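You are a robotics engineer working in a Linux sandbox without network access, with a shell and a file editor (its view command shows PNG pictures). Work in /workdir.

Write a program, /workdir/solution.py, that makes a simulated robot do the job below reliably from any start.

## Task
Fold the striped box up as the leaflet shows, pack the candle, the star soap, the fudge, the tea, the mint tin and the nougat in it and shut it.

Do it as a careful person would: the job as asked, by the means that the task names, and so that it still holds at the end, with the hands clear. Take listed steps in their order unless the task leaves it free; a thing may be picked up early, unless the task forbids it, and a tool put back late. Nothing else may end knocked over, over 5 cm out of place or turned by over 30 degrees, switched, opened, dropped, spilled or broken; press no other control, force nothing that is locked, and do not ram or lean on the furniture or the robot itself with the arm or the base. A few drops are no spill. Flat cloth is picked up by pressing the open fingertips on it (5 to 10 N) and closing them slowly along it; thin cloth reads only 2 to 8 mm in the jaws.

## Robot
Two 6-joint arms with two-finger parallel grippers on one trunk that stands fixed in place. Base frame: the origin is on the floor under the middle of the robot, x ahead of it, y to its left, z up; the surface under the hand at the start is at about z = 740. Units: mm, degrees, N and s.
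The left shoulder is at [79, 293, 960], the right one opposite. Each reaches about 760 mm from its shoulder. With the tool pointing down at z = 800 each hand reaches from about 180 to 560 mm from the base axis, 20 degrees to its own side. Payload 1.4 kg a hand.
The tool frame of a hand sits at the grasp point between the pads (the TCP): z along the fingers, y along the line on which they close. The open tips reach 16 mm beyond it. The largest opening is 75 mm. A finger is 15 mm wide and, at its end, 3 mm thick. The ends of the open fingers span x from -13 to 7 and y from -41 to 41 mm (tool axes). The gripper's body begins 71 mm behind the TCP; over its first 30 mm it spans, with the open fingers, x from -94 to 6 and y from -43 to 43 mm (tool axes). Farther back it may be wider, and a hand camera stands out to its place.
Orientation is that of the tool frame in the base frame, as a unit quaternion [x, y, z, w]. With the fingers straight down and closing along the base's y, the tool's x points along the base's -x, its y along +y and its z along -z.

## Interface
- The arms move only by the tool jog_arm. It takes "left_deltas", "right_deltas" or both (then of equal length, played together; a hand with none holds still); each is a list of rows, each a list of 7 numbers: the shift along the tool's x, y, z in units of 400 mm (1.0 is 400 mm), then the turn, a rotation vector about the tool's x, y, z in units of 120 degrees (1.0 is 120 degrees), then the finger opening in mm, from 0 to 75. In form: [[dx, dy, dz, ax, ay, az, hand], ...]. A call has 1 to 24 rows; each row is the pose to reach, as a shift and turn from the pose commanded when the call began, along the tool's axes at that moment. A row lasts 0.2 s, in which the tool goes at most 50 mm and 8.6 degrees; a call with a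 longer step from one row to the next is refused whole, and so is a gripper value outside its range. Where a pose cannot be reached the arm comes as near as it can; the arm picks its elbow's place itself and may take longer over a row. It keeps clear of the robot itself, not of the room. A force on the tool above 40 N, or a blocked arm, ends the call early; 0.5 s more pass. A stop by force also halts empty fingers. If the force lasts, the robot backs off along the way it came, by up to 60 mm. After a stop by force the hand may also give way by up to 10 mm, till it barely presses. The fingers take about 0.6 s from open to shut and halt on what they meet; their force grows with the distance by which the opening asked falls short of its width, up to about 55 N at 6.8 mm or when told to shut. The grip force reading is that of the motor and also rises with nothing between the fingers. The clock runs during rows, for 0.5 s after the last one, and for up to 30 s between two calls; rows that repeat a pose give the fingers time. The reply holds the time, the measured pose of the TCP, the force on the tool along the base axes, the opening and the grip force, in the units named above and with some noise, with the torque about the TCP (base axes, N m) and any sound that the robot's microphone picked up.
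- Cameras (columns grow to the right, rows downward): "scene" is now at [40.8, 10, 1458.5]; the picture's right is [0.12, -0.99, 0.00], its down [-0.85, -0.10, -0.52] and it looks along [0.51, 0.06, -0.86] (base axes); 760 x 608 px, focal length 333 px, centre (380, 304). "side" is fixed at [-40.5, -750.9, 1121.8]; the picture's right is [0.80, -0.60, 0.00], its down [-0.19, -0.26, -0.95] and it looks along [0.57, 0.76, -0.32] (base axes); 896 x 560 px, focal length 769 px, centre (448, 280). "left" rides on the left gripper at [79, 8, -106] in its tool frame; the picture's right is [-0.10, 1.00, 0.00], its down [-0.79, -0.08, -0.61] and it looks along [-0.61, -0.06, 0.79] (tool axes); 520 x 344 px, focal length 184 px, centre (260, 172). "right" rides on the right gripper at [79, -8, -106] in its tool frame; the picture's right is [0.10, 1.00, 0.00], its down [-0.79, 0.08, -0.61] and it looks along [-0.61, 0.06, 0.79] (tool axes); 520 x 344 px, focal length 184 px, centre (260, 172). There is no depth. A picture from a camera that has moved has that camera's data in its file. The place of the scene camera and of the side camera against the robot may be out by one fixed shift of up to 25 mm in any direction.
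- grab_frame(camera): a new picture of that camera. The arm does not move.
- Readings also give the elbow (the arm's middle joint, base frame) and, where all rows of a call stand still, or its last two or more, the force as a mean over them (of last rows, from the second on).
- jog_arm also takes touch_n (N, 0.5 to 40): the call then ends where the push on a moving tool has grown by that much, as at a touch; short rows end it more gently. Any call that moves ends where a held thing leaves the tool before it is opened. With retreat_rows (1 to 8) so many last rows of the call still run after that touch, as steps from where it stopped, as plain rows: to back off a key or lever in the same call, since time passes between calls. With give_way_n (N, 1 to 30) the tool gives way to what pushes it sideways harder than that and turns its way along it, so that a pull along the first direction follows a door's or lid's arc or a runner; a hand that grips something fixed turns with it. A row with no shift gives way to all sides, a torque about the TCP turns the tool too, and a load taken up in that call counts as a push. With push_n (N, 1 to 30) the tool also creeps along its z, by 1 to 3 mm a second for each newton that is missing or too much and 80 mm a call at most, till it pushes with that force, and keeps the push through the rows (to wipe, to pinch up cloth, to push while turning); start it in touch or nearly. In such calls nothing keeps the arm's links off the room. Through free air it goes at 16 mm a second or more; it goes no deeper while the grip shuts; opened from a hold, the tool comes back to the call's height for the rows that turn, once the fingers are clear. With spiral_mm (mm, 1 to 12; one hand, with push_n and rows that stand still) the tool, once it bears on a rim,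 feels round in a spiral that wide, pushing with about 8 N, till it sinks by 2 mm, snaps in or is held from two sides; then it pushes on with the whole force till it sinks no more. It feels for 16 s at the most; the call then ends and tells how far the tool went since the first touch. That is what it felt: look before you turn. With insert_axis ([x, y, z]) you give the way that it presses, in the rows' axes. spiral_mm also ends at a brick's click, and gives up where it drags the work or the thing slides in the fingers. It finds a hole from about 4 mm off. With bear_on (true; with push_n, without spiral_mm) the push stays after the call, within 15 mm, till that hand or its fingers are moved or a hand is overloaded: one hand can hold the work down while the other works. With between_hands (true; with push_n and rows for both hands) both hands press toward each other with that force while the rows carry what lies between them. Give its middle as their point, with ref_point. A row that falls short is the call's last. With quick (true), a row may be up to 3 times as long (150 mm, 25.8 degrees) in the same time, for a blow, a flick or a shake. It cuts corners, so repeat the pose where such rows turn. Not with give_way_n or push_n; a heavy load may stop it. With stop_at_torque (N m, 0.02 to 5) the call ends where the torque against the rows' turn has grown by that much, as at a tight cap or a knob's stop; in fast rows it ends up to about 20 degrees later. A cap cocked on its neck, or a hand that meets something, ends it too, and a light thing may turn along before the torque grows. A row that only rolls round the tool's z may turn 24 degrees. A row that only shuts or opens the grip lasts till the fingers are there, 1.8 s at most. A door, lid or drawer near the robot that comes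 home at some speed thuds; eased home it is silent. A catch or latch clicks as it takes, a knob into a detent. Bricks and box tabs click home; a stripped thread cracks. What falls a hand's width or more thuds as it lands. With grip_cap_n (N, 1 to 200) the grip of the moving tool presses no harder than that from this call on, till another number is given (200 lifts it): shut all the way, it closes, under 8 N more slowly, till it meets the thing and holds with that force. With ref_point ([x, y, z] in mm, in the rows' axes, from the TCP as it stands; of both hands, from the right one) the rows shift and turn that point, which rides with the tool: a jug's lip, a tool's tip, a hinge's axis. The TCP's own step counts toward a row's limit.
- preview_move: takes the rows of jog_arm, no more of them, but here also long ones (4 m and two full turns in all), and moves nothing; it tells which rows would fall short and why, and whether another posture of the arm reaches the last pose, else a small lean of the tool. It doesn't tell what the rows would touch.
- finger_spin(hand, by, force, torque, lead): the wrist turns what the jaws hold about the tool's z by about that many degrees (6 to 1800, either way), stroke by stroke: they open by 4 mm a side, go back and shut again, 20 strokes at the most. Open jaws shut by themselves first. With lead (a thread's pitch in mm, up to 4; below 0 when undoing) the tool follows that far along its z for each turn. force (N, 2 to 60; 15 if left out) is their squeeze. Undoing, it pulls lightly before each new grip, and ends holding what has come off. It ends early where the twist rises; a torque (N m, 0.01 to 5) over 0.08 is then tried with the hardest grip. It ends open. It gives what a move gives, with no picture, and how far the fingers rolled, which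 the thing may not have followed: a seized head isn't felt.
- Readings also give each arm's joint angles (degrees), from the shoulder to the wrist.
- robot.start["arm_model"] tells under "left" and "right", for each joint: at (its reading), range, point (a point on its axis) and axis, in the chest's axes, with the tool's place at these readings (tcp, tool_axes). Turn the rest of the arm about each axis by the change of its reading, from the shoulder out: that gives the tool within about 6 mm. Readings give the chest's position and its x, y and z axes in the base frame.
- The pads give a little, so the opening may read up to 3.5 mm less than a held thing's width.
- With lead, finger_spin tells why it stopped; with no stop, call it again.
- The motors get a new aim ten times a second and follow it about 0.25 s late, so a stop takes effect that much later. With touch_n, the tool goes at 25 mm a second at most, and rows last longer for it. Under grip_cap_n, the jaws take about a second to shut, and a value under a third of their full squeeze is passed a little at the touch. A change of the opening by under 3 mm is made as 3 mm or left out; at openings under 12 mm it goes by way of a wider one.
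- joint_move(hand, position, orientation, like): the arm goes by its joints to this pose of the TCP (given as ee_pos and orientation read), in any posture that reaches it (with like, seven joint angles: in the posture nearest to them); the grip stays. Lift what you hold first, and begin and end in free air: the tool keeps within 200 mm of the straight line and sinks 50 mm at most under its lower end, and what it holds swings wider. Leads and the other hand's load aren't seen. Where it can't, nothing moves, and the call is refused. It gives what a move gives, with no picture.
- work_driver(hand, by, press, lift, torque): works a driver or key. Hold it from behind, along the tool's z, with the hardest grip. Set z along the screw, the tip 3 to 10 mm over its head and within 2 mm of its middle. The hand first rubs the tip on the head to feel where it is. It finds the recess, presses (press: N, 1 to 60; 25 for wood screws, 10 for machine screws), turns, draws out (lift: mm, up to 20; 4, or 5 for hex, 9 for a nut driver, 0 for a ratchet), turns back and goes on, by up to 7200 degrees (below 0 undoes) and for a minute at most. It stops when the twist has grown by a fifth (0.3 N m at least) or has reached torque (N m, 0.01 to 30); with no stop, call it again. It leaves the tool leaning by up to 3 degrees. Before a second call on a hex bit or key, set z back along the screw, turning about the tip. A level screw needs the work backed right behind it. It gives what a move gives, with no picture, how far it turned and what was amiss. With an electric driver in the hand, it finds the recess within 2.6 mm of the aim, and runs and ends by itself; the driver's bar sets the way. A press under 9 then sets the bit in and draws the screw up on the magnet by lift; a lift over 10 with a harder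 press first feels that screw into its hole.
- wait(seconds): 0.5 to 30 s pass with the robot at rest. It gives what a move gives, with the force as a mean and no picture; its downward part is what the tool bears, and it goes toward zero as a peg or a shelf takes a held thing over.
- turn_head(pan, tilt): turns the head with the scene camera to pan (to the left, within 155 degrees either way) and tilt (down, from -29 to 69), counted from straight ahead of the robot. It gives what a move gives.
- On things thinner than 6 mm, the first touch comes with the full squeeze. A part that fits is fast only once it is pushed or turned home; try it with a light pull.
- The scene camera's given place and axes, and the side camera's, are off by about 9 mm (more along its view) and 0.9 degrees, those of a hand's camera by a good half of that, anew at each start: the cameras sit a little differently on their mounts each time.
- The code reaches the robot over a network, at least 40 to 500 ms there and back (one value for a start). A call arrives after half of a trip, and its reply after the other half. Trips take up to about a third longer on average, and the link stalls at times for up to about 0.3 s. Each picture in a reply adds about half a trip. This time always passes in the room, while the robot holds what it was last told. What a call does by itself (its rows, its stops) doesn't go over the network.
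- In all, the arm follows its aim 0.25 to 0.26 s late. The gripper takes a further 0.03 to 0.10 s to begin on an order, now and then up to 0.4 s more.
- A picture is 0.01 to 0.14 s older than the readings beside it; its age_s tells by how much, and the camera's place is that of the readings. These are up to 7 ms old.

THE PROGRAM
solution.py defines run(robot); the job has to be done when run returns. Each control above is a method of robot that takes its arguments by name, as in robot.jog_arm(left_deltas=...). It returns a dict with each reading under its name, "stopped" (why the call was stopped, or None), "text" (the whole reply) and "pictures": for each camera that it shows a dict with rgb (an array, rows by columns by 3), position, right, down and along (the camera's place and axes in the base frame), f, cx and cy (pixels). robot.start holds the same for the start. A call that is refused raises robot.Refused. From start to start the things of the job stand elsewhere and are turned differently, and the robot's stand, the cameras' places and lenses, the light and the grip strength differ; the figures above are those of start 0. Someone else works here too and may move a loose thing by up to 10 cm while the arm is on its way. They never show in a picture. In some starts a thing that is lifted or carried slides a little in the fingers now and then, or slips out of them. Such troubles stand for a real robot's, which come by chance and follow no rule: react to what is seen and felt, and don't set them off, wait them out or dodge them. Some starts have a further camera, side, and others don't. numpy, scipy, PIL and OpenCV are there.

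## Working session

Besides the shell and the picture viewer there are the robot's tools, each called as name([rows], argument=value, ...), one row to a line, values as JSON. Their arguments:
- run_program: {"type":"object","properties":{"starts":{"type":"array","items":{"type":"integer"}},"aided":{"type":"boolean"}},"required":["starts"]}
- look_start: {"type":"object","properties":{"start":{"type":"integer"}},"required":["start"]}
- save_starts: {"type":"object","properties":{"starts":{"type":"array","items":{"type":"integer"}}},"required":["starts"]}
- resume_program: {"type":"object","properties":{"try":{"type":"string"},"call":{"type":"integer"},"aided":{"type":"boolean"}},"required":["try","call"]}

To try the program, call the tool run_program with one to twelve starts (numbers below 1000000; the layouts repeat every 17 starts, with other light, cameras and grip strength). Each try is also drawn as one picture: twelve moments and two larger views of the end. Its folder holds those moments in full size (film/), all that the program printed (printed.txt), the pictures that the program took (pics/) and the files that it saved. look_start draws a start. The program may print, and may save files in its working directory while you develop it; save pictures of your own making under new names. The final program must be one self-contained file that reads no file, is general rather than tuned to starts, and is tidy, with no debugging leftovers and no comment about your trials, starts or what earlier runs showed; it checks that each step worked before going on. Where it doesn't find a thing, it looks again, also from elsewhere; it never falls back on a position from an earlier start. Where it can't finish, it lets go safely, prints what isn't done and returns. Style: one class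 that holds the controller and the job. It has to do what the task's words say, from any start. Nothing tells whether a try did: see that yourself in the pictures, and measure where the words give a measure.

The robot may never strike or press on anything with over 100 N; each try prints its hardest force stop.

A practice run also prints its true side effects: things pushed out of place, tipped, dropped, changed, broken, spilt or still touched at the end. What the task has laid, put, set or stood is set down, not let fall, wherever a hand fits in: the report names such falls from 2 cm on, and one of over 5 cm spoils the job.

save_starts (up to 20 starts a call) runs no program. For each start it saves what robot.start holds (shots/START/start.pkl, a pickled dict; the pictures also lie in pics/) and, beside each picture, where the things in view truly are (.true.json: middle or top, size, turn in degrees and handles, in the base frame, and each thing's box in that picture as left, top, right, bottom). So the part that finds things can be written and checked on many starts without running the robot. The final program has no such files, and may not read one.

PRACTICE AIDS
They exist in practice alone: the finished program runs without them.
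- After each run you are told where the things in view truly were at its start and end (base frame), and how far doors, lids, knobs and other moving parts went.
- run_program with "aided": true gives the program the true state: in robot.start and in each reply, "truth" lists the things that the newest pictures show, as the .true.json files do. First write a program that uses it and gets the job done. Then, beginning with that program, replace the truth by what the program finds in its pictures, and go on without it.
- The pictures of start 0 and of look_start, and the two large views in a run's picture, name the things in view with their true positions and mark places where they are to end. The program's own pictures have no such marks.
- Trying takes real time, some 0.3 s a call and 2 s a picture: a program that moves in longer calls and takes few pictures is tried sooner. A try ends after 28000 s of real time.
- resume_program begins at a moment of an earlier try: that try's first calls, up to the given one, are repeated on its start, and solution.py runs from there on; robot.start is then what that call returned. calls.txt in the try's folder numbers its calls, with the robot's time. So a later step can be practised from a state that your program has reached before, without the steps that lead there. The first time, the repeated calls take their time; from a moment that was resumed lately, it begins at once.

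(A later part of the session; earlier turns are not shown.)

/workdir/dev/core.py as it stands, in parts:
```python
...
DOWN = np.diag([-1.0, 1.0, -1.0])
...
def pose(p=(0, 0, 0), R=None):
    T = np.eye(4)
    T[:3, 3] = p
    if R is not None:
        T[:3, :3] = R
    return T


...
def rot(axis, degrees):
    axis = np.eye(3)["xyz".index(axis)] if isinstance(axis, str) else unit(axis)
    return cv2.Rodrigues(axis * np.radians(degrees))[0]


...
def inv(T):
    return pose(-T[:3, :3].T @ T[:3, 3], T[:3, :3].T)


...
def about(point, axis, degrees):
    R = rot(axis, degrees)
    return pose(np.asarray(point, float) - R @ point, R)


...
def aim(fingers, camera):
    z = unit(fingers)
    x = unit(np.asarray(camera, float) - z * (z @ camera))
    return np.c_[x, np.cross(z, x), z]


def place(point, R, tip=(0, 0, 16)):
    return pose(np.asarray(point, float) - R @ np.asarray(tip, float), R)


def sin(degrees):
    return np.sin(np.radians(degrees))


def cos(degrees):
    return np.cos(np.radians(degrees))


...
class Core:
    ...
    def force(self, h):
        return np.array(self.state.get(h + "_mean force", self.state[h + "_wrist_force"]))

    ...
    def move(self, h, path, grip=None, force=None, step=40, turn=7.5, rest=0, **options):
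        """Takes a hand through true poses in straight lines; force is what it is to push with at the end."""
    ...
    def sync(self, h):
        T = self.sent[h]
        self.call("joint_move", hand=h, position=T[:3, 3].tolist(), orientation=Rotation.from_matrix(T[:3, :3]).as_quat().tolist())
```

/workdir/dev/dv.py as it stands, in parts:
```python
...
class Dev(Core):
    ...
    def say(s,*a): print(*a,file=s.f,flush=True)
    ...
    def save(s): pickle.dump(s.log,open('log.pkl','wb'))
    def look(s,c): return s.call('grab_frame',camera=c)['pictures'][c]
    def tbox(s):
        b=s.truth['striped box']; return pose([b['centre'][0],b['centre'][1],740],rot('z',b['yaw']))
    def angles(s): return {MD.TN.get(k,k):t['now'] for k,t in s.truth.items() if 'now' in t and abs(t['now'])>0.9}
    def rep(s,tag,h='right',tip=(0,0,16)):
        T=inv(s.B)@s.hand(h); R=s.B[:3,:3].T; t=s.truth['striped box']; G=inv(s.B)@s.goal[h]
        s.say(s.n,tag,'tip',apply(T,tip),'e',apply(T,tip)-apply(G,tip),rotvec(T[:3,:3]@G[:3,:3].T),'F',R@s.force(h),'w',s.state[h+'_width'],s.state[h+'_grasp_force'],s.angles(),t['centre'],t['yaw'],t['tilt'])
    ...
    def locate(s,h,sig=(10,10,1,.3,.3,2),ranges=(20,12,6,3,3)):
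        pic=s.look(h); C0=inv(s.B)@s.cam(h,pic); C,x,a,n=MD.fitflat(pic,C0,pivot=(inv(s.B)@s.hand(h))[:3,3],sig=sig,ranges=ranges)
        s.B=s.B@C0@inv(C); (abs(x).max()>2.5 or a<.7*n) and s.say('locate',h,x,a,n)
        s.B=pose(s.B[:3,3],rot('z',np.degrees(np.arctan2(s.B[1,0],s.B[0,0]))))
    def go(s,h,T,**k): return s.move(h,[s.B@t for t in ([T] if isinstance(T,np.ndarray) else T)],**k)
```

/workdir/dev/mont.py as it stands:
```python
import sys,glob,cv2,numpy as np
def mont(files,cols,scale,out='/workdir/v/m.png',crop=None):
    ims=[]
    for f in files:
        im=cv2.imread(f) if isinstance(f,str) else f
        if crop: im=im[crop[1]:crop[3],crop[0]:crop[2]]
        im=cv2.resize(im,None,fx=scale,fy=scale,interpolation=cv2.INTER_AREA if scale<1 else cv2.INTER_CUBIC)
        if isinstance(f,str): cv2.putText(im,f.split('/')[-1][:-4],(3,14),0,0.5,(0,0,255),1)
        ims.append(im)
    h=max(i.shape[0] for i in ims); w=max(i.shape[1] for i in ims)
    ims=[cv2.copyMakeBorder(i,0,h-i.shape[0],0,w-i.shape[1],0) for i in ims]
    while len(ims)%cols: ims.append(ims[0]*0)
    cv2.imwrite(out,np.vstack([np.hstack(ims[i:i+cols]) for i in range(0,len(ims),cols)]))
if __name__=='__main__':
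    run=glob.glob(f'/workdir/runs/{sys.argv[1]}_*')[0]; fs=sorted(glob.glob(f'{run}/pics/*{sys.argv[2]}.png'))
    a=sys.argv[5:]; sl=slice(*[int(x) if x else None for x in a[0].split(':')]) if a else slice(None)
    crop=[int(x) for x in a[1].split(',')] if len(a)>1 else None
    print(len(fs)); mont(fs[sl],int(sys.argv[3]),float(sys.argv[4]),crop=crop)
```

View /workdir/start0/pics/000_scene.png

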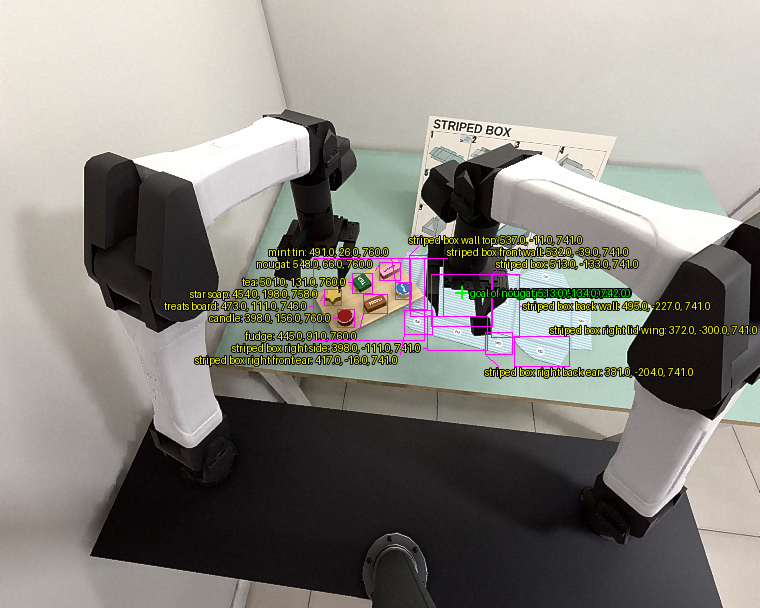

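```bash
cd /workdir; ls v pics runs/002_start3/pics runs/004_start12/pics | head -100; cat shots/12/pics/000_scene.true.json | head -c 5000
```

```text
pics:

runs/002_start3/pics:
000_left.json
000_left.png
000_right.json
000_right.png
000_scene.json
000_scene.png
000_side.json
000_side.png

runs/004_start12/pics:
000_left.json
000_left.png
000_right.json
000_right.png
000_scene.json
000_scene.png
000_side.json
000_side.png
002_scene.json
002_scene.png
003_side.json
003_side.png
005_right.json
005_right.png
008_right.json
008_right.png
010_right.json
010_right.png
012_right.json
012_right.png
015_right.json
015_right.png
018_right.json
018_right.png
020_right.json
020_right.png
022_right.json
022_right.png
025_right.json
025_right.png
027_right.json
027_right.png
030_right.json
030_right.png
034_right.json
034_right.png
036_right.json
036_right.png
042_left.json
042_left.png
043_side.json
043_side.png
044_right.json
044_right.png
046_left.json
046_left.png
047_side.json
047_side.png
048_right.json
048_right.png
051_left.json
051_left.png
052_side.json
052_side.png
053_right.json
053_right.png
055_left.json
055_left.png
056_side.json
056_side.png
057_right.json
057_right.png
060_left.json
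060_left.png
061_side.json
061_side.png
062_right.json
062_right.png
064_left.json
064_left.png
065_side.json
065_side.png
066_right.json
066_right.png

v:
a.png
b.png
c.png
d.png
m.png
{"time_s": 0.0, "things": [{"name": "striped box", "centre": [349.0, -190.0, 741.0], "size": [182.0, 139.0, 2.0], "yaw": 172.0, "tilt": 0, "foot_top_z": [740.0, 742.0], "box": [413, 287, 468, 352]}, {"name": "candle", "centre": [415.0, 219.0, 759.0], "size": [37.0, 37.0, 20.0], "yaw": 26.0, "tilt": 0, "foot_top_z": [749.0, 769.0], "box": [279, 289, 295, 305]}, {"name": "striped box inside", "top": [349.0, -192.0, 742.0], "size": [156.0, 106.0], "yaw": 172.0}, {"name": "star soap", "centre": [479.0, 247.0, 758.0], "size": [44.0, 42.0, 18.0], "yaw": 13.0, "tilt": 0, "foot_top_z": [749.0, 767.0], "box": [272, 272, 288, 285]}, {"name": "fudge", "centre": [444.0, 144.0, 758.0], "size": [52.0, 26.0, 19.0], "yaw": 109.0, "tilt": 0, "foot_top_z": [749.0, 768.0], "box": [305, 279, 327, 295]}, {"name": "tea", "centre": [509.0, 170.0, 759.0], "size": [38.0, 38.0, 20.0], "yaw": 28.0, "tilt": 0, "foot_top_z": [749.0, 769.0], "box": [299, 259, 317, 276]}, {"name": "mint tin", "centre": [474.0, 70.0, 758.0], "size": [39.0, 39.0, 18.0], "yaw": 10.0, "tilt": 0, "foot_top_z": [749.0, 767.0], "box": [336, 270, 351, 285]}, {"name": "nougat", "centre": [539.0, 96.0, 758.0], "size": [52.0, 24.0, 18.0], "yaw": 116.0, "tilt": 0, "foot_top_z": [749.0, 767.0], "box": [325, 251, 345, 266]}, {"name": "striped box front wall", "centre": [363.0, -96.0, 741.0], "moves": "turns", "axis": [0.99, -0.15, 0.0], "pivot": [359.0, -122.0, 741.0], "now": -0.0, "shut_open": [90.0, 0.0], "box": [392, 284, 416, 347]}, {"name": "striped box wall top", "centre": [367.0, -68.0, 741.0], "moves": "turns", "axis": [0.99, -0.15, 0.0], "pivot":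 [367.0, -70.0, 741.0], "now": -0.0, "shut_open": [90.0, 0.0], "box": [391, 284, 398, 344]}, {"name": "striped box inner wall", "centre": [371.0, -40.0, 741.0], "handles": [[374.0, -22.0, 741.0]], "moves": "turns", "axis": [0.99, -0.15, 0.0], "pivot": [368.0, -65.0, 741.0], "now": -0.0, "shut_open": [90.0, 0.0], "box": [371, 284, 396, 343]}, {"name": "striped box right front ear", "centre": [248.0, -78.0, 741.0], "handles": [[255.0, -56.0, 741.0]], "moves": "turns", "axis": [0.99, -0.15, 0.0], "pivot": [243.0, -107.0, 741.0], "now": -0.0, "shut_open": [90.0, 0.0], "box": [389, 345, 414, 366]}, {"name": "striped box right side", "centre": [233.0, -173.0, 741.0], "moves": "turns", "axis": [0.15, 0.99, 0.0], "pivot": [259.0, -177.0, 741.0], "now": -0.0, "shut_open": [90.0, 0.0], "box": [412, 347, 468, 373]}, {"name": "treats board", "centre": [477.0, 157.0, 744.0], "size": [140.0, 240.0, 9.0], "yaw": 22.0, "tilt": 0, "foot_top_z": [740.0, 749.0], "box": [265, 248, 361, 316]}, {"name": "striped box left front ear", "centre": [479.0, -112.0, 741.0], "handles": [[472.0, -88.0, 741.0]], "moves": "turns", "axis": [0.99, -0.15, 0.0], "pivot": [475.0, -141.0, 741.0], "now": -0.0, "shut_open": [90.0, 0.0], "box": [396, 270, 414, 285]}, {"name": "striped box left side", "centre": [465.0, -207.0, 741.0], "moves": "turns", "axis": [-0.15, -0.99, 0.0], "pivot": [439.0, -204.0, 741.0], "now": -0.0, "shut_open": [90.0, 0.0], "box": [420, 271, 466, 290]}]}
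```

View /workdir/v/a.png

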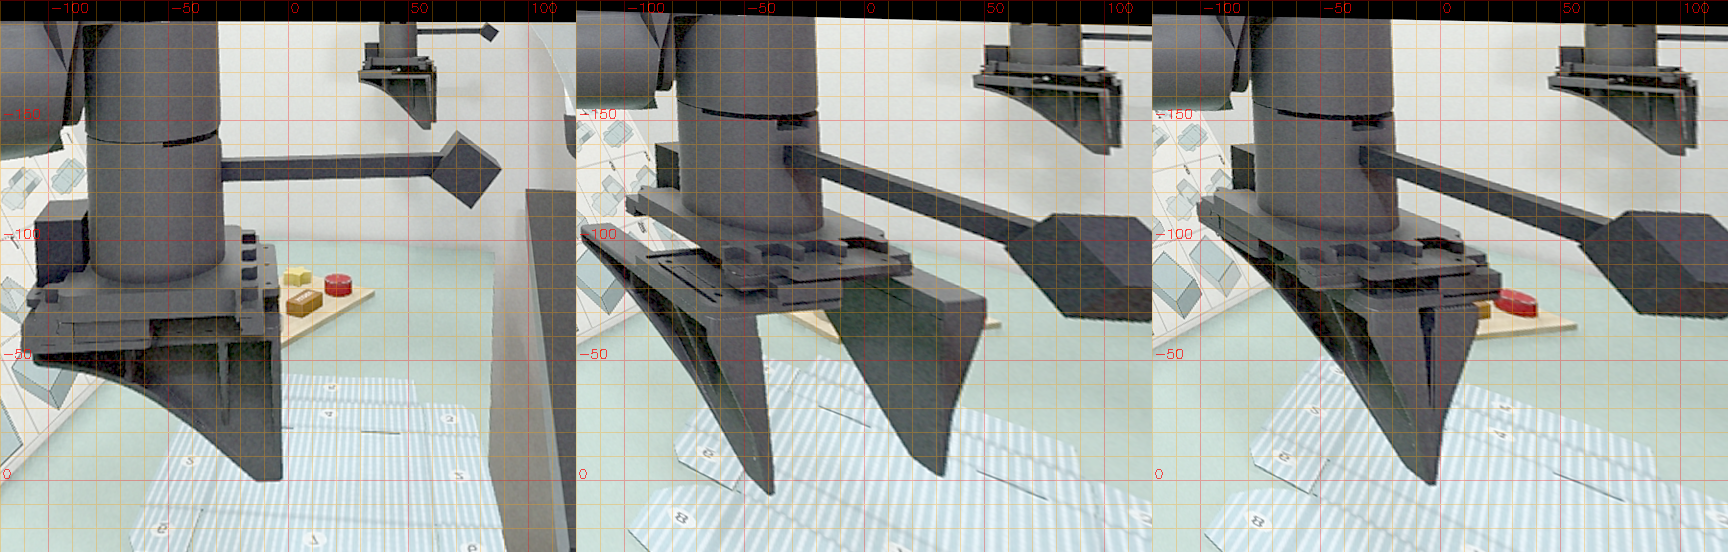

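```bash
cd /workdir; ls runs/003_start8/pics runs/005_start8/pics runs/013_start12/pics | grep png | tr '\n' ' '; cat runs/018_start12/log.txt | cut -c1-220 | head -40; cat dev/cal3.py
```

```text
000_left.png 000_right.png 000_scene.png 000_side.png 002_scene.png 006_right.png 000_left.png 000_right.png 000_scene.png 000_side.png 000_left.png 000_right.png 000_scene.png 000_side.png 002_scene.png 004_right.png 007_right.png 009_right.png 013_right.png 016_right.png 018_right.png 021_right.png 025_right.png 027_right.png 031_right.png 035_right.png 039_right.png 042_right.png 044_right.png 048_left.png 051_left.png 054_left.png 056_left.png 059_left.png 061_left.png 064_left.png 066_left.png 069_left.png 071_left.png 074_left.png 076_left.png 079_left.png 083_left.png locate right [-13.1  -3.8  -0.2   0.1   0.1   0.9] 90 91
side- tilt 0 press 8 (10) cap 8: w 51.5 g 2.7 u -106.9 {}
side- tilt 0 press 8 (8) cap 14: w 50.4 g 1.6 u -108.0 {}
side- tilt 0 press 8 (10) cap 22: w 50.8 g 3.3 u -107.7 {}
side- tilt 0 press 16 (22) cap 8: w 69.8 g 7.4 u -106.7 -> a 0 w 54.4 g 0.0 -> a 0 w 50.8 {}
side- tilt 0 press 16 (18) cap 14: w 51.1 g 4.7 u -106.6 {}
locate right [-3.   2.7 -0.1  0.1  0.1 -0.6] 83 85
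side- tilt 0 press 16 (15) cap 22: w 51.1 g 4.7 u -104.7 {}
locate right [ 5.5 -3.   0.1 -0.   0.1  0.6] 75 80
side- tilt 1.5 press 8 (6) cap 8: w 50.8 g 3.1 u -109.6 {'side-': 1.3}
locate right [-8.   2.  -0.1  0.   0.1 -1.2] 81 82
side- tilt 1.5 press 8 (7) cap 14: w 50.8 g 3.3 u -111.0 {'side-': 1.0}
locate right [-12.4   2.4  -0.    0.    0.   -1.7] 79 80
side- tilt 1.5 press 8 (7) cap 22: w 50.0 g 4.6 u -111.4 {'side-': 1.1}
locate right [-7.3  1.1 -0.   0.   0.  -0.9] 74 77
side- tilt 1.5 press 16 (13) cap 8: w 71.3 g 9.9 u -107.4 -> a 19.5 w 67.3 g 6.7 -> a 19.5 w 67.3 {'side-': 4.7}
side- tilt 1.5 press 16 (16) cap 14: w 68.8 g 8.4 u -108.3 -> a 20.3 w 58.3 g 2.3 -> a 6.6 w 51.8 {'side-': 6.6}
locate right [-7.1  0.8  0.  -0.  -0.  -0.8] 66 75
side- tilt 1.5 press 16 (19) cap 22: w 53.3 g 15.3 u -113.0 {'side-': 7.7}
locate right [-7.2  1.6  0.1 -0.1 -0.  -0.9] 66 75
side- tilt 3 press 8 (6) cap 8: w 50.0 g 4.1 u -114.6 {'side-': 7.5}
locate right [-4.   3.   0.1 -0.  -0.  -0.7] 66 74
side- tilt 3 press 8 (9) cap 14: w 50.8 g 3.0 u -115.1 {'side-': 7.8}
locate right [-4.9  0.   0.2 -0.1 -0.  -0.3] 64 72
side- tilt 3 press 8 (8) cap 22: w 50.8 g 3.3 u -114.6 {'side-': 7.6}
locate right [-9.8  2.1  0.1 -0.  -0.  -1.1] 61 70
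side- tilt 3 press 16 (17) cap 8: w 61.6 g 7.7 u -113.5 -> a 22.2 w 57.6 g 6.2 -> a 22.3 w 57.6 {'side-': 6.7}
side- tilt 3 press 16 (19) cap 14: w 61.6 g 8.4 u -114.4 -> a 22.0 w 60.1 g 9.3 -> a 22.3 w 60.1 {'side-': 7.2}
side- tilt 3 press 16 (18) cap 22: w 52.6 g 13.1 u -116.4 {'side-': 8.6}
from off import *
from model import *
from scipy.optimize import least_squares
np.set_printoptions(precision=2,suppress=True,linewidth=220)
A=pickle.load(open('/tmp/cal.pkl','rb'))
def apex(pic,p,r=16):
    x0,y0=int(p[0])-r,int(p[1])-r; Y=pic['rgb'][y0:y0+2*r+14,x0:x0+2*r].astype(np.float32).mean(2)
    Y=cv2.resize(Y,None,fx=4,fy=4,interpolation=cv2.INTER_CUBIC); lo=np.percentile(Y[-24:],5); hi=np.median(Y[:40])
    if hi-lo<50: return None
    n,lab=cv2.connectedComponents((Y<(lo+hi)/2).astype(np.uint8)); ids=lab[-1][lab[-1]>0]
    if not len(ids): return None
    ys,xs=np.nonzero(lab==np.bincount(ids).argmax()); top=ys.min()
    if top==0: return None
    return np.array([x0+(xs[ys<top+4].mean()+.5)/4-.5,y0+top/4-.5])
def M0(h):
    s=1 if h=='left' else -1
    u,_,v=np.linalg.svd(np.array([[-.097*s,-.787,-.609],[.995,-.077*s,-.06*s],[0,-.612,.791]])); return pose([79.5,7.77*s,-106.3],u@v)
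def edges(pic,C,R=3):
    f=pic['rgb'].astype(np.float32); Y=f.mean(2); g=(f[...,1]-f[...,2])/(Y+1)+0.35*(f[...,1]-f[...,0])/(Y+1)
    g=cv2.GaussianBlur(g,(0,0),0.8); ok=cv2.erode((cv2.GaussianBlur(Y,(0,0),2)>75).astype(np.float32),np.ones((5,5)))
    P,N=samples(OUT); P[:,2]=1.0
    p=project(pic,C,P); n=project(pic,C,P+np.cross([0,0,1],N))-p; n=np.c_[n[:,1],-n[:,0]]; n/=np.linalg.norm(n,axis=1)[:,None]+1e-9
    n*=np.sign(((project(pic,C,P+N)-p)*n).sum(1))[:,None]
    w=4; t=np.arange(-R-w,R+w+1); Q=p[:,None]+n[:,None]*t[:,None]; G=samp(g,Q); O=samp(ok,Q)
    ker=np.r_[-np.ones(w),0,np.ones(w)]/w; D=cv2.filter2D(G,-1,ker[None])[:,w:-w]*(cv2.erode(O,np.ones((1,2*w+1)))[:,w:-w]>.99)
    j=D.argmax(1); i=np.arange(len(P)); v=D[i,j]; j=np.clip(j,1,2*R-1)
    off=j-R+np.clip(.5*(D[i,j-1]-D[i,j+1])/np.minimum(D[i,j-1]-2*D[i,j]+D[i,j+1],-1e-6),-1,1)
    m=(v>0.06)&((P-C[:3,3])@C[:3,2]>20); return P[m],n[m],(p+n*off[:,None])[m],N[m]
def grav(K,q):
    F,P,Ax=K.fk(q,True)
    M=[(1,(P[1]+P[2])/2,1.3),(2,(P[2]+P[3])/2,1.0),(3,P[4],.45),(4,P[5],.4),(5,ap(F,[-40,0,-90]),.65)]
    return np.array([sum(np.cross(c-P[i],[0,0,-9.8*m])@Ax[i] for j,c,m in M if j>=i) for i in range(6)])/1000
out={}
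for st,(B,D) in A.items():
    for h in H:
        for d in D[h]:
            d['q']=d['K'].ik(d['C0']@inv(M0(h)),d['q'])[0]; d['e']=edges(d['pic'],d['C']); w=d['w']/2+1.4; d['g']=grav(d['K'],d['q'])
            d['tips']=[(P,a) for P in ([5.8,-w,16],[5.8,w,16]) if w>10 and (a:=apex(d['pic'],project(d['pic'],M0(h),np.array(P)))) is not None]
    def res(x,mode):
        o=[];t=[];pr=[x[:3]/[.3,.3,.1],x[3:4]/.1]; Bt=twist(np.r_[x[:2],x[3],0,0,x[2]],B[:3,3])@B
        for k,h in enumerate(H):
            y=x[4+22*k:26+22*k]; M=M0(h)@twist(y[6:12],np.zeros(3))
            for d in D[h]:
                K=d['K']; dq=y[:6]+np.array([0,.08,.03,.55,.9,0])*d['g']; pic=dict(d['pic']); 
                if mode>=2: pic['f']*=1+y[18]/100
                C=inv(Bt)@K.fk(d['q']+dq)@M; P,n,tg,N=d['e']
                if mode>=3: tg=np.array([260,172])+(tg-[260,172])*(1+y[19]/100*(((tg-[260,172])/184)**2).sum(1)[:,None])
                o.append(((project(pic,C,P)-tg)*n).sum(1)-(y[20] if mode>=2 else 0))
                for P,a in d['tips']: t.append(project(pic,M,np.array(P))-a)
            pr+=[y[:6]/3,y[6:9]/6,y[9:12]/.6,y[12:18]/.5,y[18:22]/2]
        return np.r_[np.concatenate(o)/2,np.ravel(t)*2,np.concatenate(pr)],o,t
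    for mode in (0,):
        r=least_squares(lambda x:res(x,mode)[0],np.zeros(48),loss='soft_l1',f_scale=.7); _,o,t=res(r.x,mode)
        print(st,mode,r.x[:4],'cost',r.cost,'tips',np.median(abs(np.array(t)),0),'med',np.array([np.median(abs(a)) for a in o]))
        for k in (0,1): y=r.x[4+22*k:26+22*k]; print('    ',y[:6],y[6:12],y[12:18],y[18:])
        if mode==0: out[st]={h:(r.x[4+22*k:10+22*k],M0(h)@twist(r.x[10+22*k:16+22*k],np.zeros(3))) for k,h in enumerate(H)}
pickle.dump(out,open('/workdir/dev/cals.pkl','wb'))
```

```bash
cd /workdir; python3 -c "
import cv2
im=cv2.imread('runs/003_start8/pics/006_right.png'); cv2.imwrite('v/b.png',cv2.resize(im,None,fx=3,fy=3,interpolation=cv2.INTER_CUBIC))"
```

```text
(no output)
```

View /workdir/v/b.png

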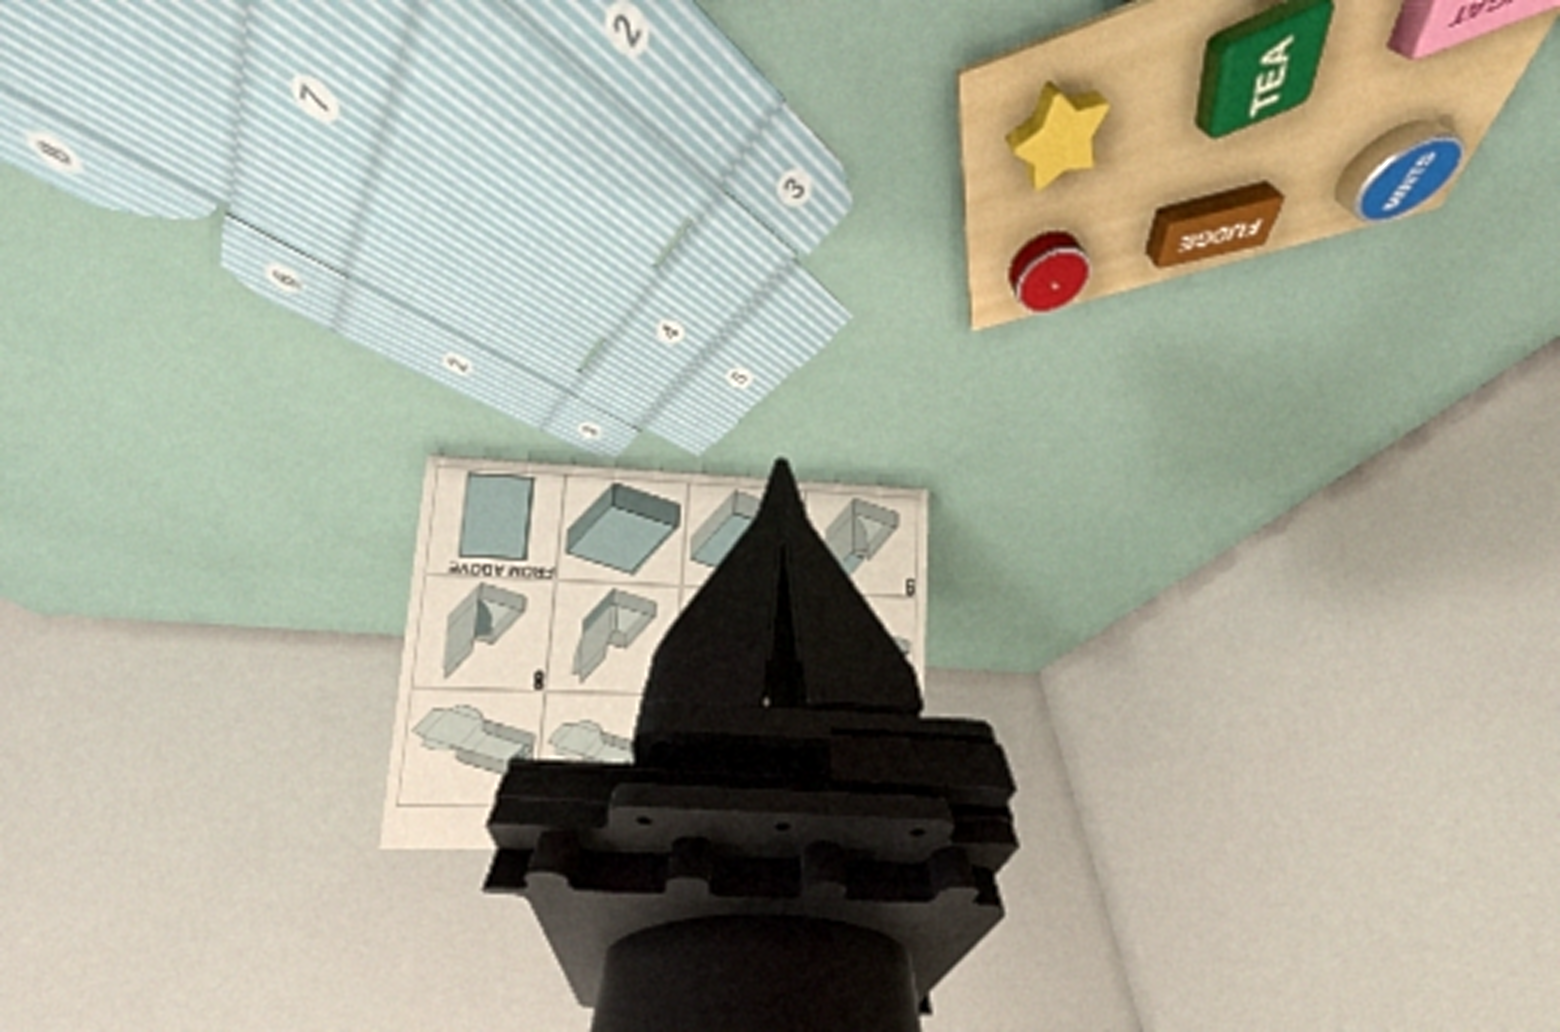

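```bash
cd /workdir; python3 -c "
import cv2,glob
for f in ['v/c.png','v/d.png','v/m.png']: print(f,cv2.imread(f).shape)
ims=[cv2.imread(f'shots/{i}/pics/000_side.png') for i in range(17)]
print([None if i is None else i.shape for i in ims])
"
```

```text
v/c.png (1200, 1650, 3)
v/d.png (1050, 1680, 3)
v/m.png (760, 1200, 3)
[(560, 896, 3), (560, 896, 3), (560, 896, 3), (560, 896, 3), (560, 896, 3), (560, 896, 3), (560, 896, 3), (560, 896, 3), (560, 896, 3), (560, 896, 3), (560, 896, 3), (560, 896, 3), (560, 896, 3), (560, 896, 3), (560, 896, 3), (560, 896, 3), (560, 896, 3)]
```

View /workdir/runs/004_start12/pics/002_scene.png

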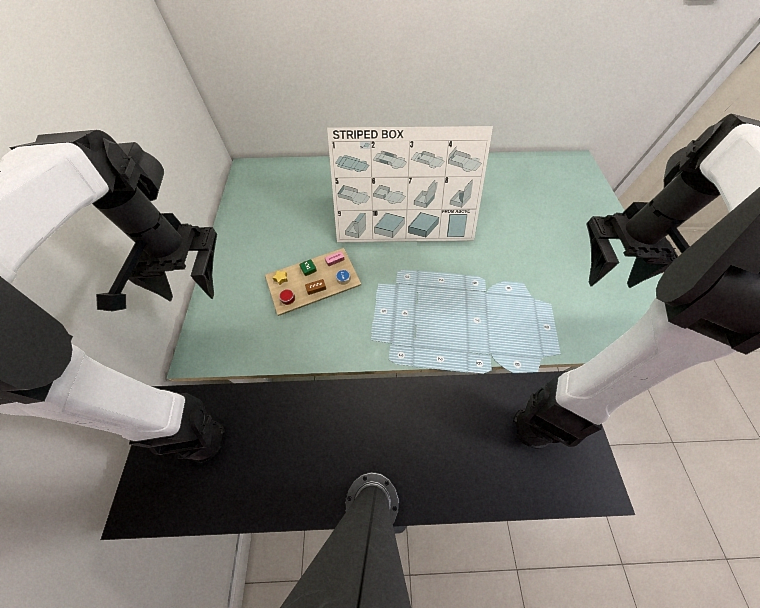

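```bash
cd /workdir; cat >> dev/dv.py <<'E'
    def anchor(s,h):
        s.B=getattr(s,'E',{}).get(h,np.eye(4))@s.tbox(); s.locate(h); s.E={**getattr(s,'E',{}),h:s.B@inv(s.tbox())}
    def track(s,h): s.B=s.E[h]@s.tbox()
    def here(s,h): return inv(s.B)@s.goal[h]
E
cat > solution.py <<'E'
import sys; sys.path.insert(0,'/workdir/dev')
from dv import *
UP=np.array([0,0,1.])
def run(robot):
    b=Dev(robot)
    try: job(b)
    finally: b.save()
def stroke(b,h,name,c,out,cam,L=52,roll=38,press=16,cap=8,tilt=2,a=18,pic=False):
    b.track(h); th=b.angles().get(name,0)
    out=np.array([*out,0.]); c=np.array([*c,0.]); ax=np.cross(out,UP); R=aim(-UP,cam)
    w=a+L*cos(th); op=min(75,w+7); mid=c+out*(op/2-a-(op-w)/2+.0)
    mid=c+out*(w/2-a); Rt=rot(ax,-tilt)@R
    b.go(h,place(mid+UP*(22+L*sin(th)),Rt),grip=op,rest=1,grip_cap_n=200)
    b.go(h,place(mid+UP,Rt),step=15)
    b.go(h,place(mid,Rt),force=-UP*press,rest=1); f=b.force(h)[2]
    b.go(h,place(mid,Rt),force=-UP*press,rest=4,grip=w-10,grip_cap_n=cap)
    w1=b.state[h+'_width']; o=f'{name} from {th} w {w:.1f} F {f:.0f}: w {w1} g {b.state[h+"_grasp_force"]} a {b.angles().get(name,0)}'
    if pic: b.look('side')
    if w1>w-7:
        I=c-out*a; s=L*sin(th); path=[]; ws=[]
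        for t in np.arange(th+8,116,8):
            E=np.array([a+L*cos(t),L*sin(t)]); wt=np.sqrt(max(E@E-s*s,1)); ph=np.degrees(np.arctan2(E[1],E[0])-np.arctan2(s,wt))
            if ph>roll: break
            path.append(about(I,ax,ph)@place(I+out*wt/2,R)); ws.append(wt); tt=t
        b.go(h,path,force=-UP*press*.7,grip=ws[-1]-10,rest=1)
        o+=f" -> aim {tt:.0f} w {ws[-1]:.0f}: a {b.angles().get(name,0)} w {b.state[h+'_width']} g {b.state[h+'_grasp_force']}"
        if pic: b.look('side')
        b.go(h,path[-2::-1][:3],force=-UP*5)
    b.go(h,pose(UP*3)@b.here(h),grip=75,rest=2)
    b.go(h,place(mid+UP*70,R),rest=1); b.say(b.n,o,b.angles(),b.truth['striped box']['centre'],b.truth['striped box']['yaw'])
    b.look(h)
def pinch(b,h,name,c,out,cam,to,L=52,cap=20):
    b.track(h); th=b.angles().get(name,0)
    out=np.array([*out,0.]); c=np.array([*c,0.]); ax=np.cross(out,UP); R=aim(-UP,cam)
    w=max(L*cos(th),0); mid=c+out*w/2
    b.go(h,place(mid+UP*70,R),grip=w+20,rest=1,grip_cap_n=200)
    b.go(h,place(mid+UP*10,R),rest=1)
    b.go(h,place(c+UP*10,R),grip=0,step=8,rest=4,grip_cap_n=cap); b.rep('pinched',h); b.look('side')
    for t in to:
        b.go(h,[about(c,ax,k)@place(c+UP*10,R) for k in np.linspace(0,t-90,5)[1:]],force=-UP*2,rest=2); b.rep(f'to {t}',h); b.look('side')
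        b.go(h,[about(c,ax,k)@place(c+UP*10,R) for k in np.linspace(t-90,t-112,4)[1:]],rest=1); b.rep(f'back',h)
        b.go(h,b.here(h),grip=25,rest=3); b.rep('open',h)
        b.go(h,b.here(h),grip=0,rest=3)
    b.go(h,b.here(h),grip=25,rest=3)
    b.go(h,pose(UP*60)@b.here(h),rest=1); b.rep('done',h); b.look(h)
def job(b):
    b.sync('left'); b.sync('right')
    b.move('left',pose([300,200,950],DOWN))
    b.go('right',place([-110,0,60],aim([0,0,-1],[0,1,0]))); b.anchor('right')
    for i in range(7):
        th=b.angles().get('side-',0)
        if th>48: break
        stroke(b,'right','side-',(-91,0),(-1,0),[0,1,0],pic=True)
    pinch(b,'right','side-',(-91,0),(-1,0),[0,1,0],(100,110,120))
    b.look('scene')
E
```

```text
(no output)
```

run_program(starts=[12], aided=true)

```text
start 12: the program ran to its end; ended at 137 s after 93 calls; force stops 0; side effects: none; picture: runs/019_start12/film.png
truly, at the start (base frame, mm): striped box middle [349.0, -190.0, 741.0], turned 172.0 degrees; candle middle [415.0, 219.0, 759.0], turned 26.0 degrees; striped box inside top [349.0, -192.0, 742.0], turned 172.0 degrees; star soap middle [479.0, 247.0, 758.0], turned 13.0 degrees; fudge middle [444.0, 144.0, 758.0], turned 109.0 degrees; tea middle [509.0, 170.0, 759.0], turned 28.0 degrees; mint tin middle [474.0, 70.0, 758.0], turned 10.0 degrees; nougat middle [539.0, 96.0, 758.0], turned 116.0 degrees; striped box front wall middle [363.0, -96.0, 741.0], turned to -0.0 degrees (shut 90.0, open 0.0); striped box wall top middle [367.0, -68.0, 741.0], turned to -0.0 degrees (shut 90.0, open 0.0); striped box inner wall middle [371.0, -40.0, 741.0], turned to -0.0 degrees (shut 90.0, open 0.0); striped box right front ear middle [248.0, -78.0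, 741.0], turned to -0.0 degrees (shut 90.0, open 0.0); striped box right side middle [233.0, -173.0, 741.0], turned to -0.0 degrees (shut 90.0, open 0.0); treats board middle [477.0, 157.0, 744.0], turned 22.0 degrees; striped box left front ear middle [479.0, -112.0, 741.0], turned to -0.0 degrees (shut 90.0, open 0.0); striped box left side middle [465.0, -207.0, 741.0], turned to -0.0 degrees (shut 90.0, open 0.0)
truly, at the end (base frame, mm): striped box middle [318.0, -187.0, 741.0], turned 177.0 degrees; candle middle [415.0, 219.0, 759.0], turned 26.0 degrees; striped box inside top [318.0, -188.0, 742.0], turned 177.0 degrees; star soap middle [479.0, 247.0, 758.0], turned 13.0 degrees; fudge middle [444.0, 144.0, 758.0], turned 109.0 degrees; tea middle [509.0, 170.0, 759.0], turned 28.0 degrees; mint tin middle [474.0, 70.0, 758.0], turned 10.0 degrees; nougat middle [539.0, 96.0, 758.0], turned 116.0 degrees; striped box left side middle [420.0, -192.0, 765.0], turned to 64.3 degrees (shut 90.0, open 0.0); striped box left back ear middle [415.0, -287.0, 764.0], turned to 0.0 degrees (shut 90.0, open 0.0); striped box left front ear middle [424.0, -96.0, 764.0], turned to -0.1 degrees (shut 90.0, open 0.0); striped box back wall middle [313.0, -283.0, 741.0], turned to -0.0 degrees (shut 90.0, open 0.0); striped box front wall middle [322.0, -91.0, 741.0], turned to 0.0 degrees (shut 90.0, open 0.0); striped box wall top middle [324.0, -63.0, 741.0], turned to -0.0 degrees (shut 90.0, open 0.0); striped box inner wall middle [325.0, -35.0, 741.0], turned to -0.0 degrees (shut 90.0, open 0.0); striped box left lid wing middle [416.0, -383.0, 741.0], turned to 0.2 degrees (shut 90.0, open 0.0)
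truly, parts that move: striped box front wall turns from 90 (shut) to 0 (open) degrees: -0 at the start, -0 to 0.2 on the way, 0 at the end; striped box wall top turns from 90 (shut) to 0 (open) degrees: -0 at the start, -0.1 to -0 on the way, -0 at the end; striped box inner wall turns from 90 (shut) to 0 (open) degrees: -0 at the start, -0 to -0 on the way, -0 at the end; striped box right front ear turns from 90 (shut) to 0 (open) degrees: -0 at the start, -0 to -0 on the way, -0 at the end; striped box right side turns from 90 (shut) to 0 (open) degrees: -0 at the start, -0 to -0 on the way, -0 at the end; striped box left front ear turns from 90 (shut) to 0 (open) degrees: -0 at the start, -0.1 to -0 on the way, -0.1 at the end; striped box left side turns from 90 (shut) to 0 (open) degrees: -0 at the start, -0 to 120.4 on the way, 64.3 at the end; striped box left back ear turns from 90 (shut) to 0 (open) degrees: 0 at the start, 0 to 0.1 on the way, 0 at the end
```

```bash
cd /workdir; cat runs/019*/log.txt | cut -c1-260; python3 dev/mont.py 019 side 3 0.6
```

```text
locate right [-12.8  -3.6  -0.3   0.1   0.2   0.9] 88 92
15 side- from 0 w 70.0 F 15: w 69.8 g 6.7 a 0 -> aim 48 w 65: a 17.7 w 54.7 g 0.0 {'side-': 17.7} [345.0, -191.0, 741.0] 172.0
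26 side- from 17.7 w 67.5 F 17: w 68.0 g 9.8 a 18.0 -> aim 66 w 60: a 59.3 w 50.0 g 1.3 {'side-': 30.7} [335.0, -190.0, 741.0] 173.0
37 side- from 30.7 w 62.7 F 19: w 58.0 g 5.2 a 35.8 -> aim 79 w 52: a 88.6 w 43.6 g 0.0 {'side-': 44.5} [334.0, -190.0, 741.0] 174.0
45 side- from 44.5 w 55.1 F 17: w 45.4 g 1.4 a 57.2 {'side-': 44.5} [333.0, -190.0, 741.0] 174.0
53 side- from 44.5 w 55.1 F 21: w 46.4 g 1.3 a 55.6 {'side-': 44.5} [332.0, -190.0, 741.0] 175.0
61 side- from 44.5 w 55.1 F 16: w 44.6 g 0.6 a 59.4 {'side-': 44.5} [330.0, -191.0, 741.0] 175.0
69 side- from 44.5 w 55.1 F 17: w 44.6 g 2.0 a 58.6 {'side-': 44.5} [329.0, -191.0, 741.0] 176.0
73 pinched tip [-89.5  -0.5   9.5] e [ 1.5 -0.5 -0.5] [ 0.3 -0.2  0. ] F [-1.4 -0.7 -0.9] w 30.6 0.6 {'side-': 45.9} [307.0, -193.0, 741.0] 178.0 0
75 to 100 tip [-82.7   2.2   7.4] e [ 6.6  2.2 -2.4] [ 0.1 -1.1 -0. ] F [-1.7 -1.3 -0.1] w 1.1 59.0 {'side-': 99.2} [322.0, -191.0, 741.0] 175.0 0
77 back tip [-92.6  -0.2   9.8] e [ 0.5 -0.2 -0. ] [ 0.3 -0.  -0.2] F [4.2 1.3 0.9] w 1.4 20.6 {'side-': 77.7} [331.0, -189.0, 742.0] 175.0 1
78 open tip [-92.6  -0.3   8.8] e [ 0.5 -0.3 -1. ] [ 0.1  0.1 -0.1] F [-1.1 -0.6 -0. ] w 24.5 0.2 {'side-': 56.6} [324.0, -189.0, 741.0] 176.0 0
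80 to 110 tip [-85.6   1.9   9.1] e [ 2.   1.9 -0.3] [ 0.1 -0.9 -0.2] F [ 0.7 -1.9  6.1] w 1.4 20.4 {'side-': 109.4} [328.0, -189.0, 741.0] 175.0 0
82 back tip [-90.5   0.1  10.2] e [0.8 0.1 0.2] [ 0.2  0.1 -0.2] F [ 1.9  1.4 -0.1] w 1.4 20.1 {'side-': 88.5} [330.0, -188.0, 741.0] 175.0 0
83 open tip [-90.7  -0.1  10.2] e [ 0.6 -0.1  0.2] [ 0.2  0.3 -0.2] F [1.  0.8 0.8] w 24.5 0.4 {'side-': 64.1} [321.0, -189.0, 741.0] 176.0 0
85 to 120 tip [-85.8   0.4   8.6] e [ 0.2  0.4 -0.1] [ 0.5 -0.1 -0.2] F [ 0.2 -1.1  4.5] w 1.4 20.0 {'side-': 120.4} [331.0, -188.0, 741.0] 176.0 0
87 back tip [-90.3   0.7  10.7] e [-0.7  0.7  0.8] [ 0.4  0.4 -0.1] F [2.3 1.3 1. ] w 1.4 20.0 {'side-': 98.6} [331.0, -188.0, 742.0] 176.0 1
88 open tip [-90.1  -0.1  11. ] e [-0.5 -0.1  1.1] [0.4 0.2 0. ] F [1.8 1.3 1.1] w 24.5 0.0 {'side-': 71.1} [319.0, -188.0, 741.0] 177.0 0
91 done tip [-89.6  -0.5  67.5] e [ 0.  -0.5 -2.4] [ 0.3 -0.4  0.1] F [-0.9 -1.5 -1.7] w 24.5 0.1 {'side-': 64.3} [318.0, -187.0, 741.0] 177.0 0
15
```

View /workdir/v/m.png

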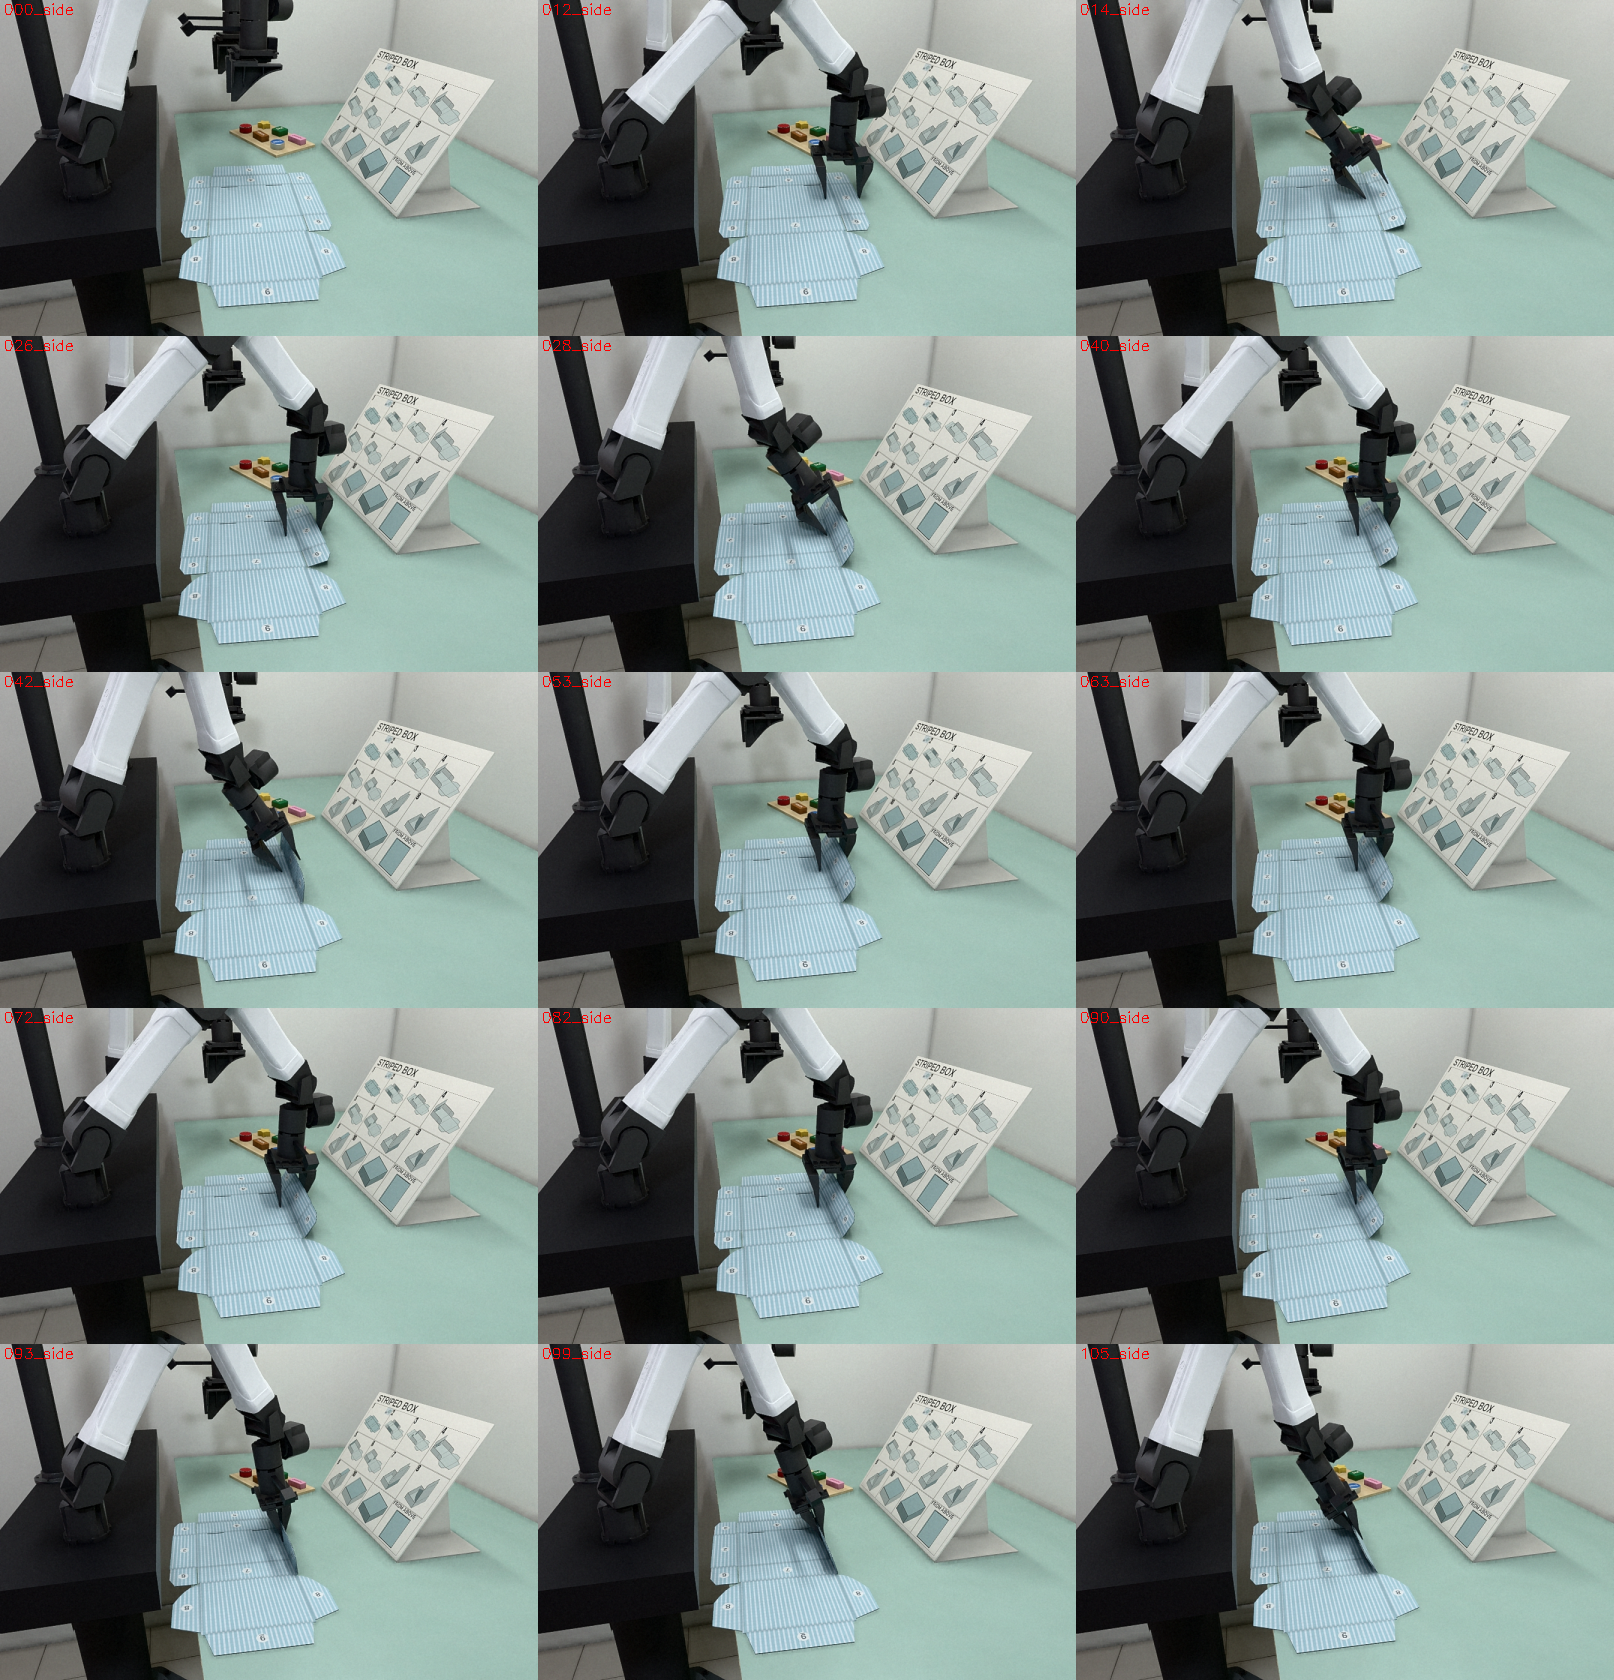

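```bash
cd /workdir; cat runs/019*/calls.txt | tail -25; python3 -c "
import sys; sys.path.insert(0,'dev')
from mont import mont
import glob
fs=sorted(glob.glob('runs/019_start12/pics/*right.png')); mont([fs[2],fs[3],fs[4],fs[-1]],2,1.3,out='v/b.png')"
```

```text
69 100.8 s jog_arm
70 101.1 s grab_frame
71 102.3 s jog_arm
72 103.7 s jog_arm
73 105.8 s jog_arm
74 106.1 s grab_frame
75 108.2 s jog_arm
76 108.4 s grab_frame
77 110.1 s jog_arm
78 111.8 s jog_arm
79 114.7 s jog_arm
80 117.0 s jog_arm
81 117.2 s grab_frame
82 119.0 s jog_arm
83 120.7 s jog_arm
84 123.6 s jog_arm
85 126.2 s jog_arm
86 126.4 s grab_frame
87 128.1 s jog_arm
88 129.9 s jog_arm
89 132.8 s jog_arm
90 134.6 s jog_arm
91 135.9 s jog_arm
92 136.1 s grab_frame
93 136.5 s grab_frame
```

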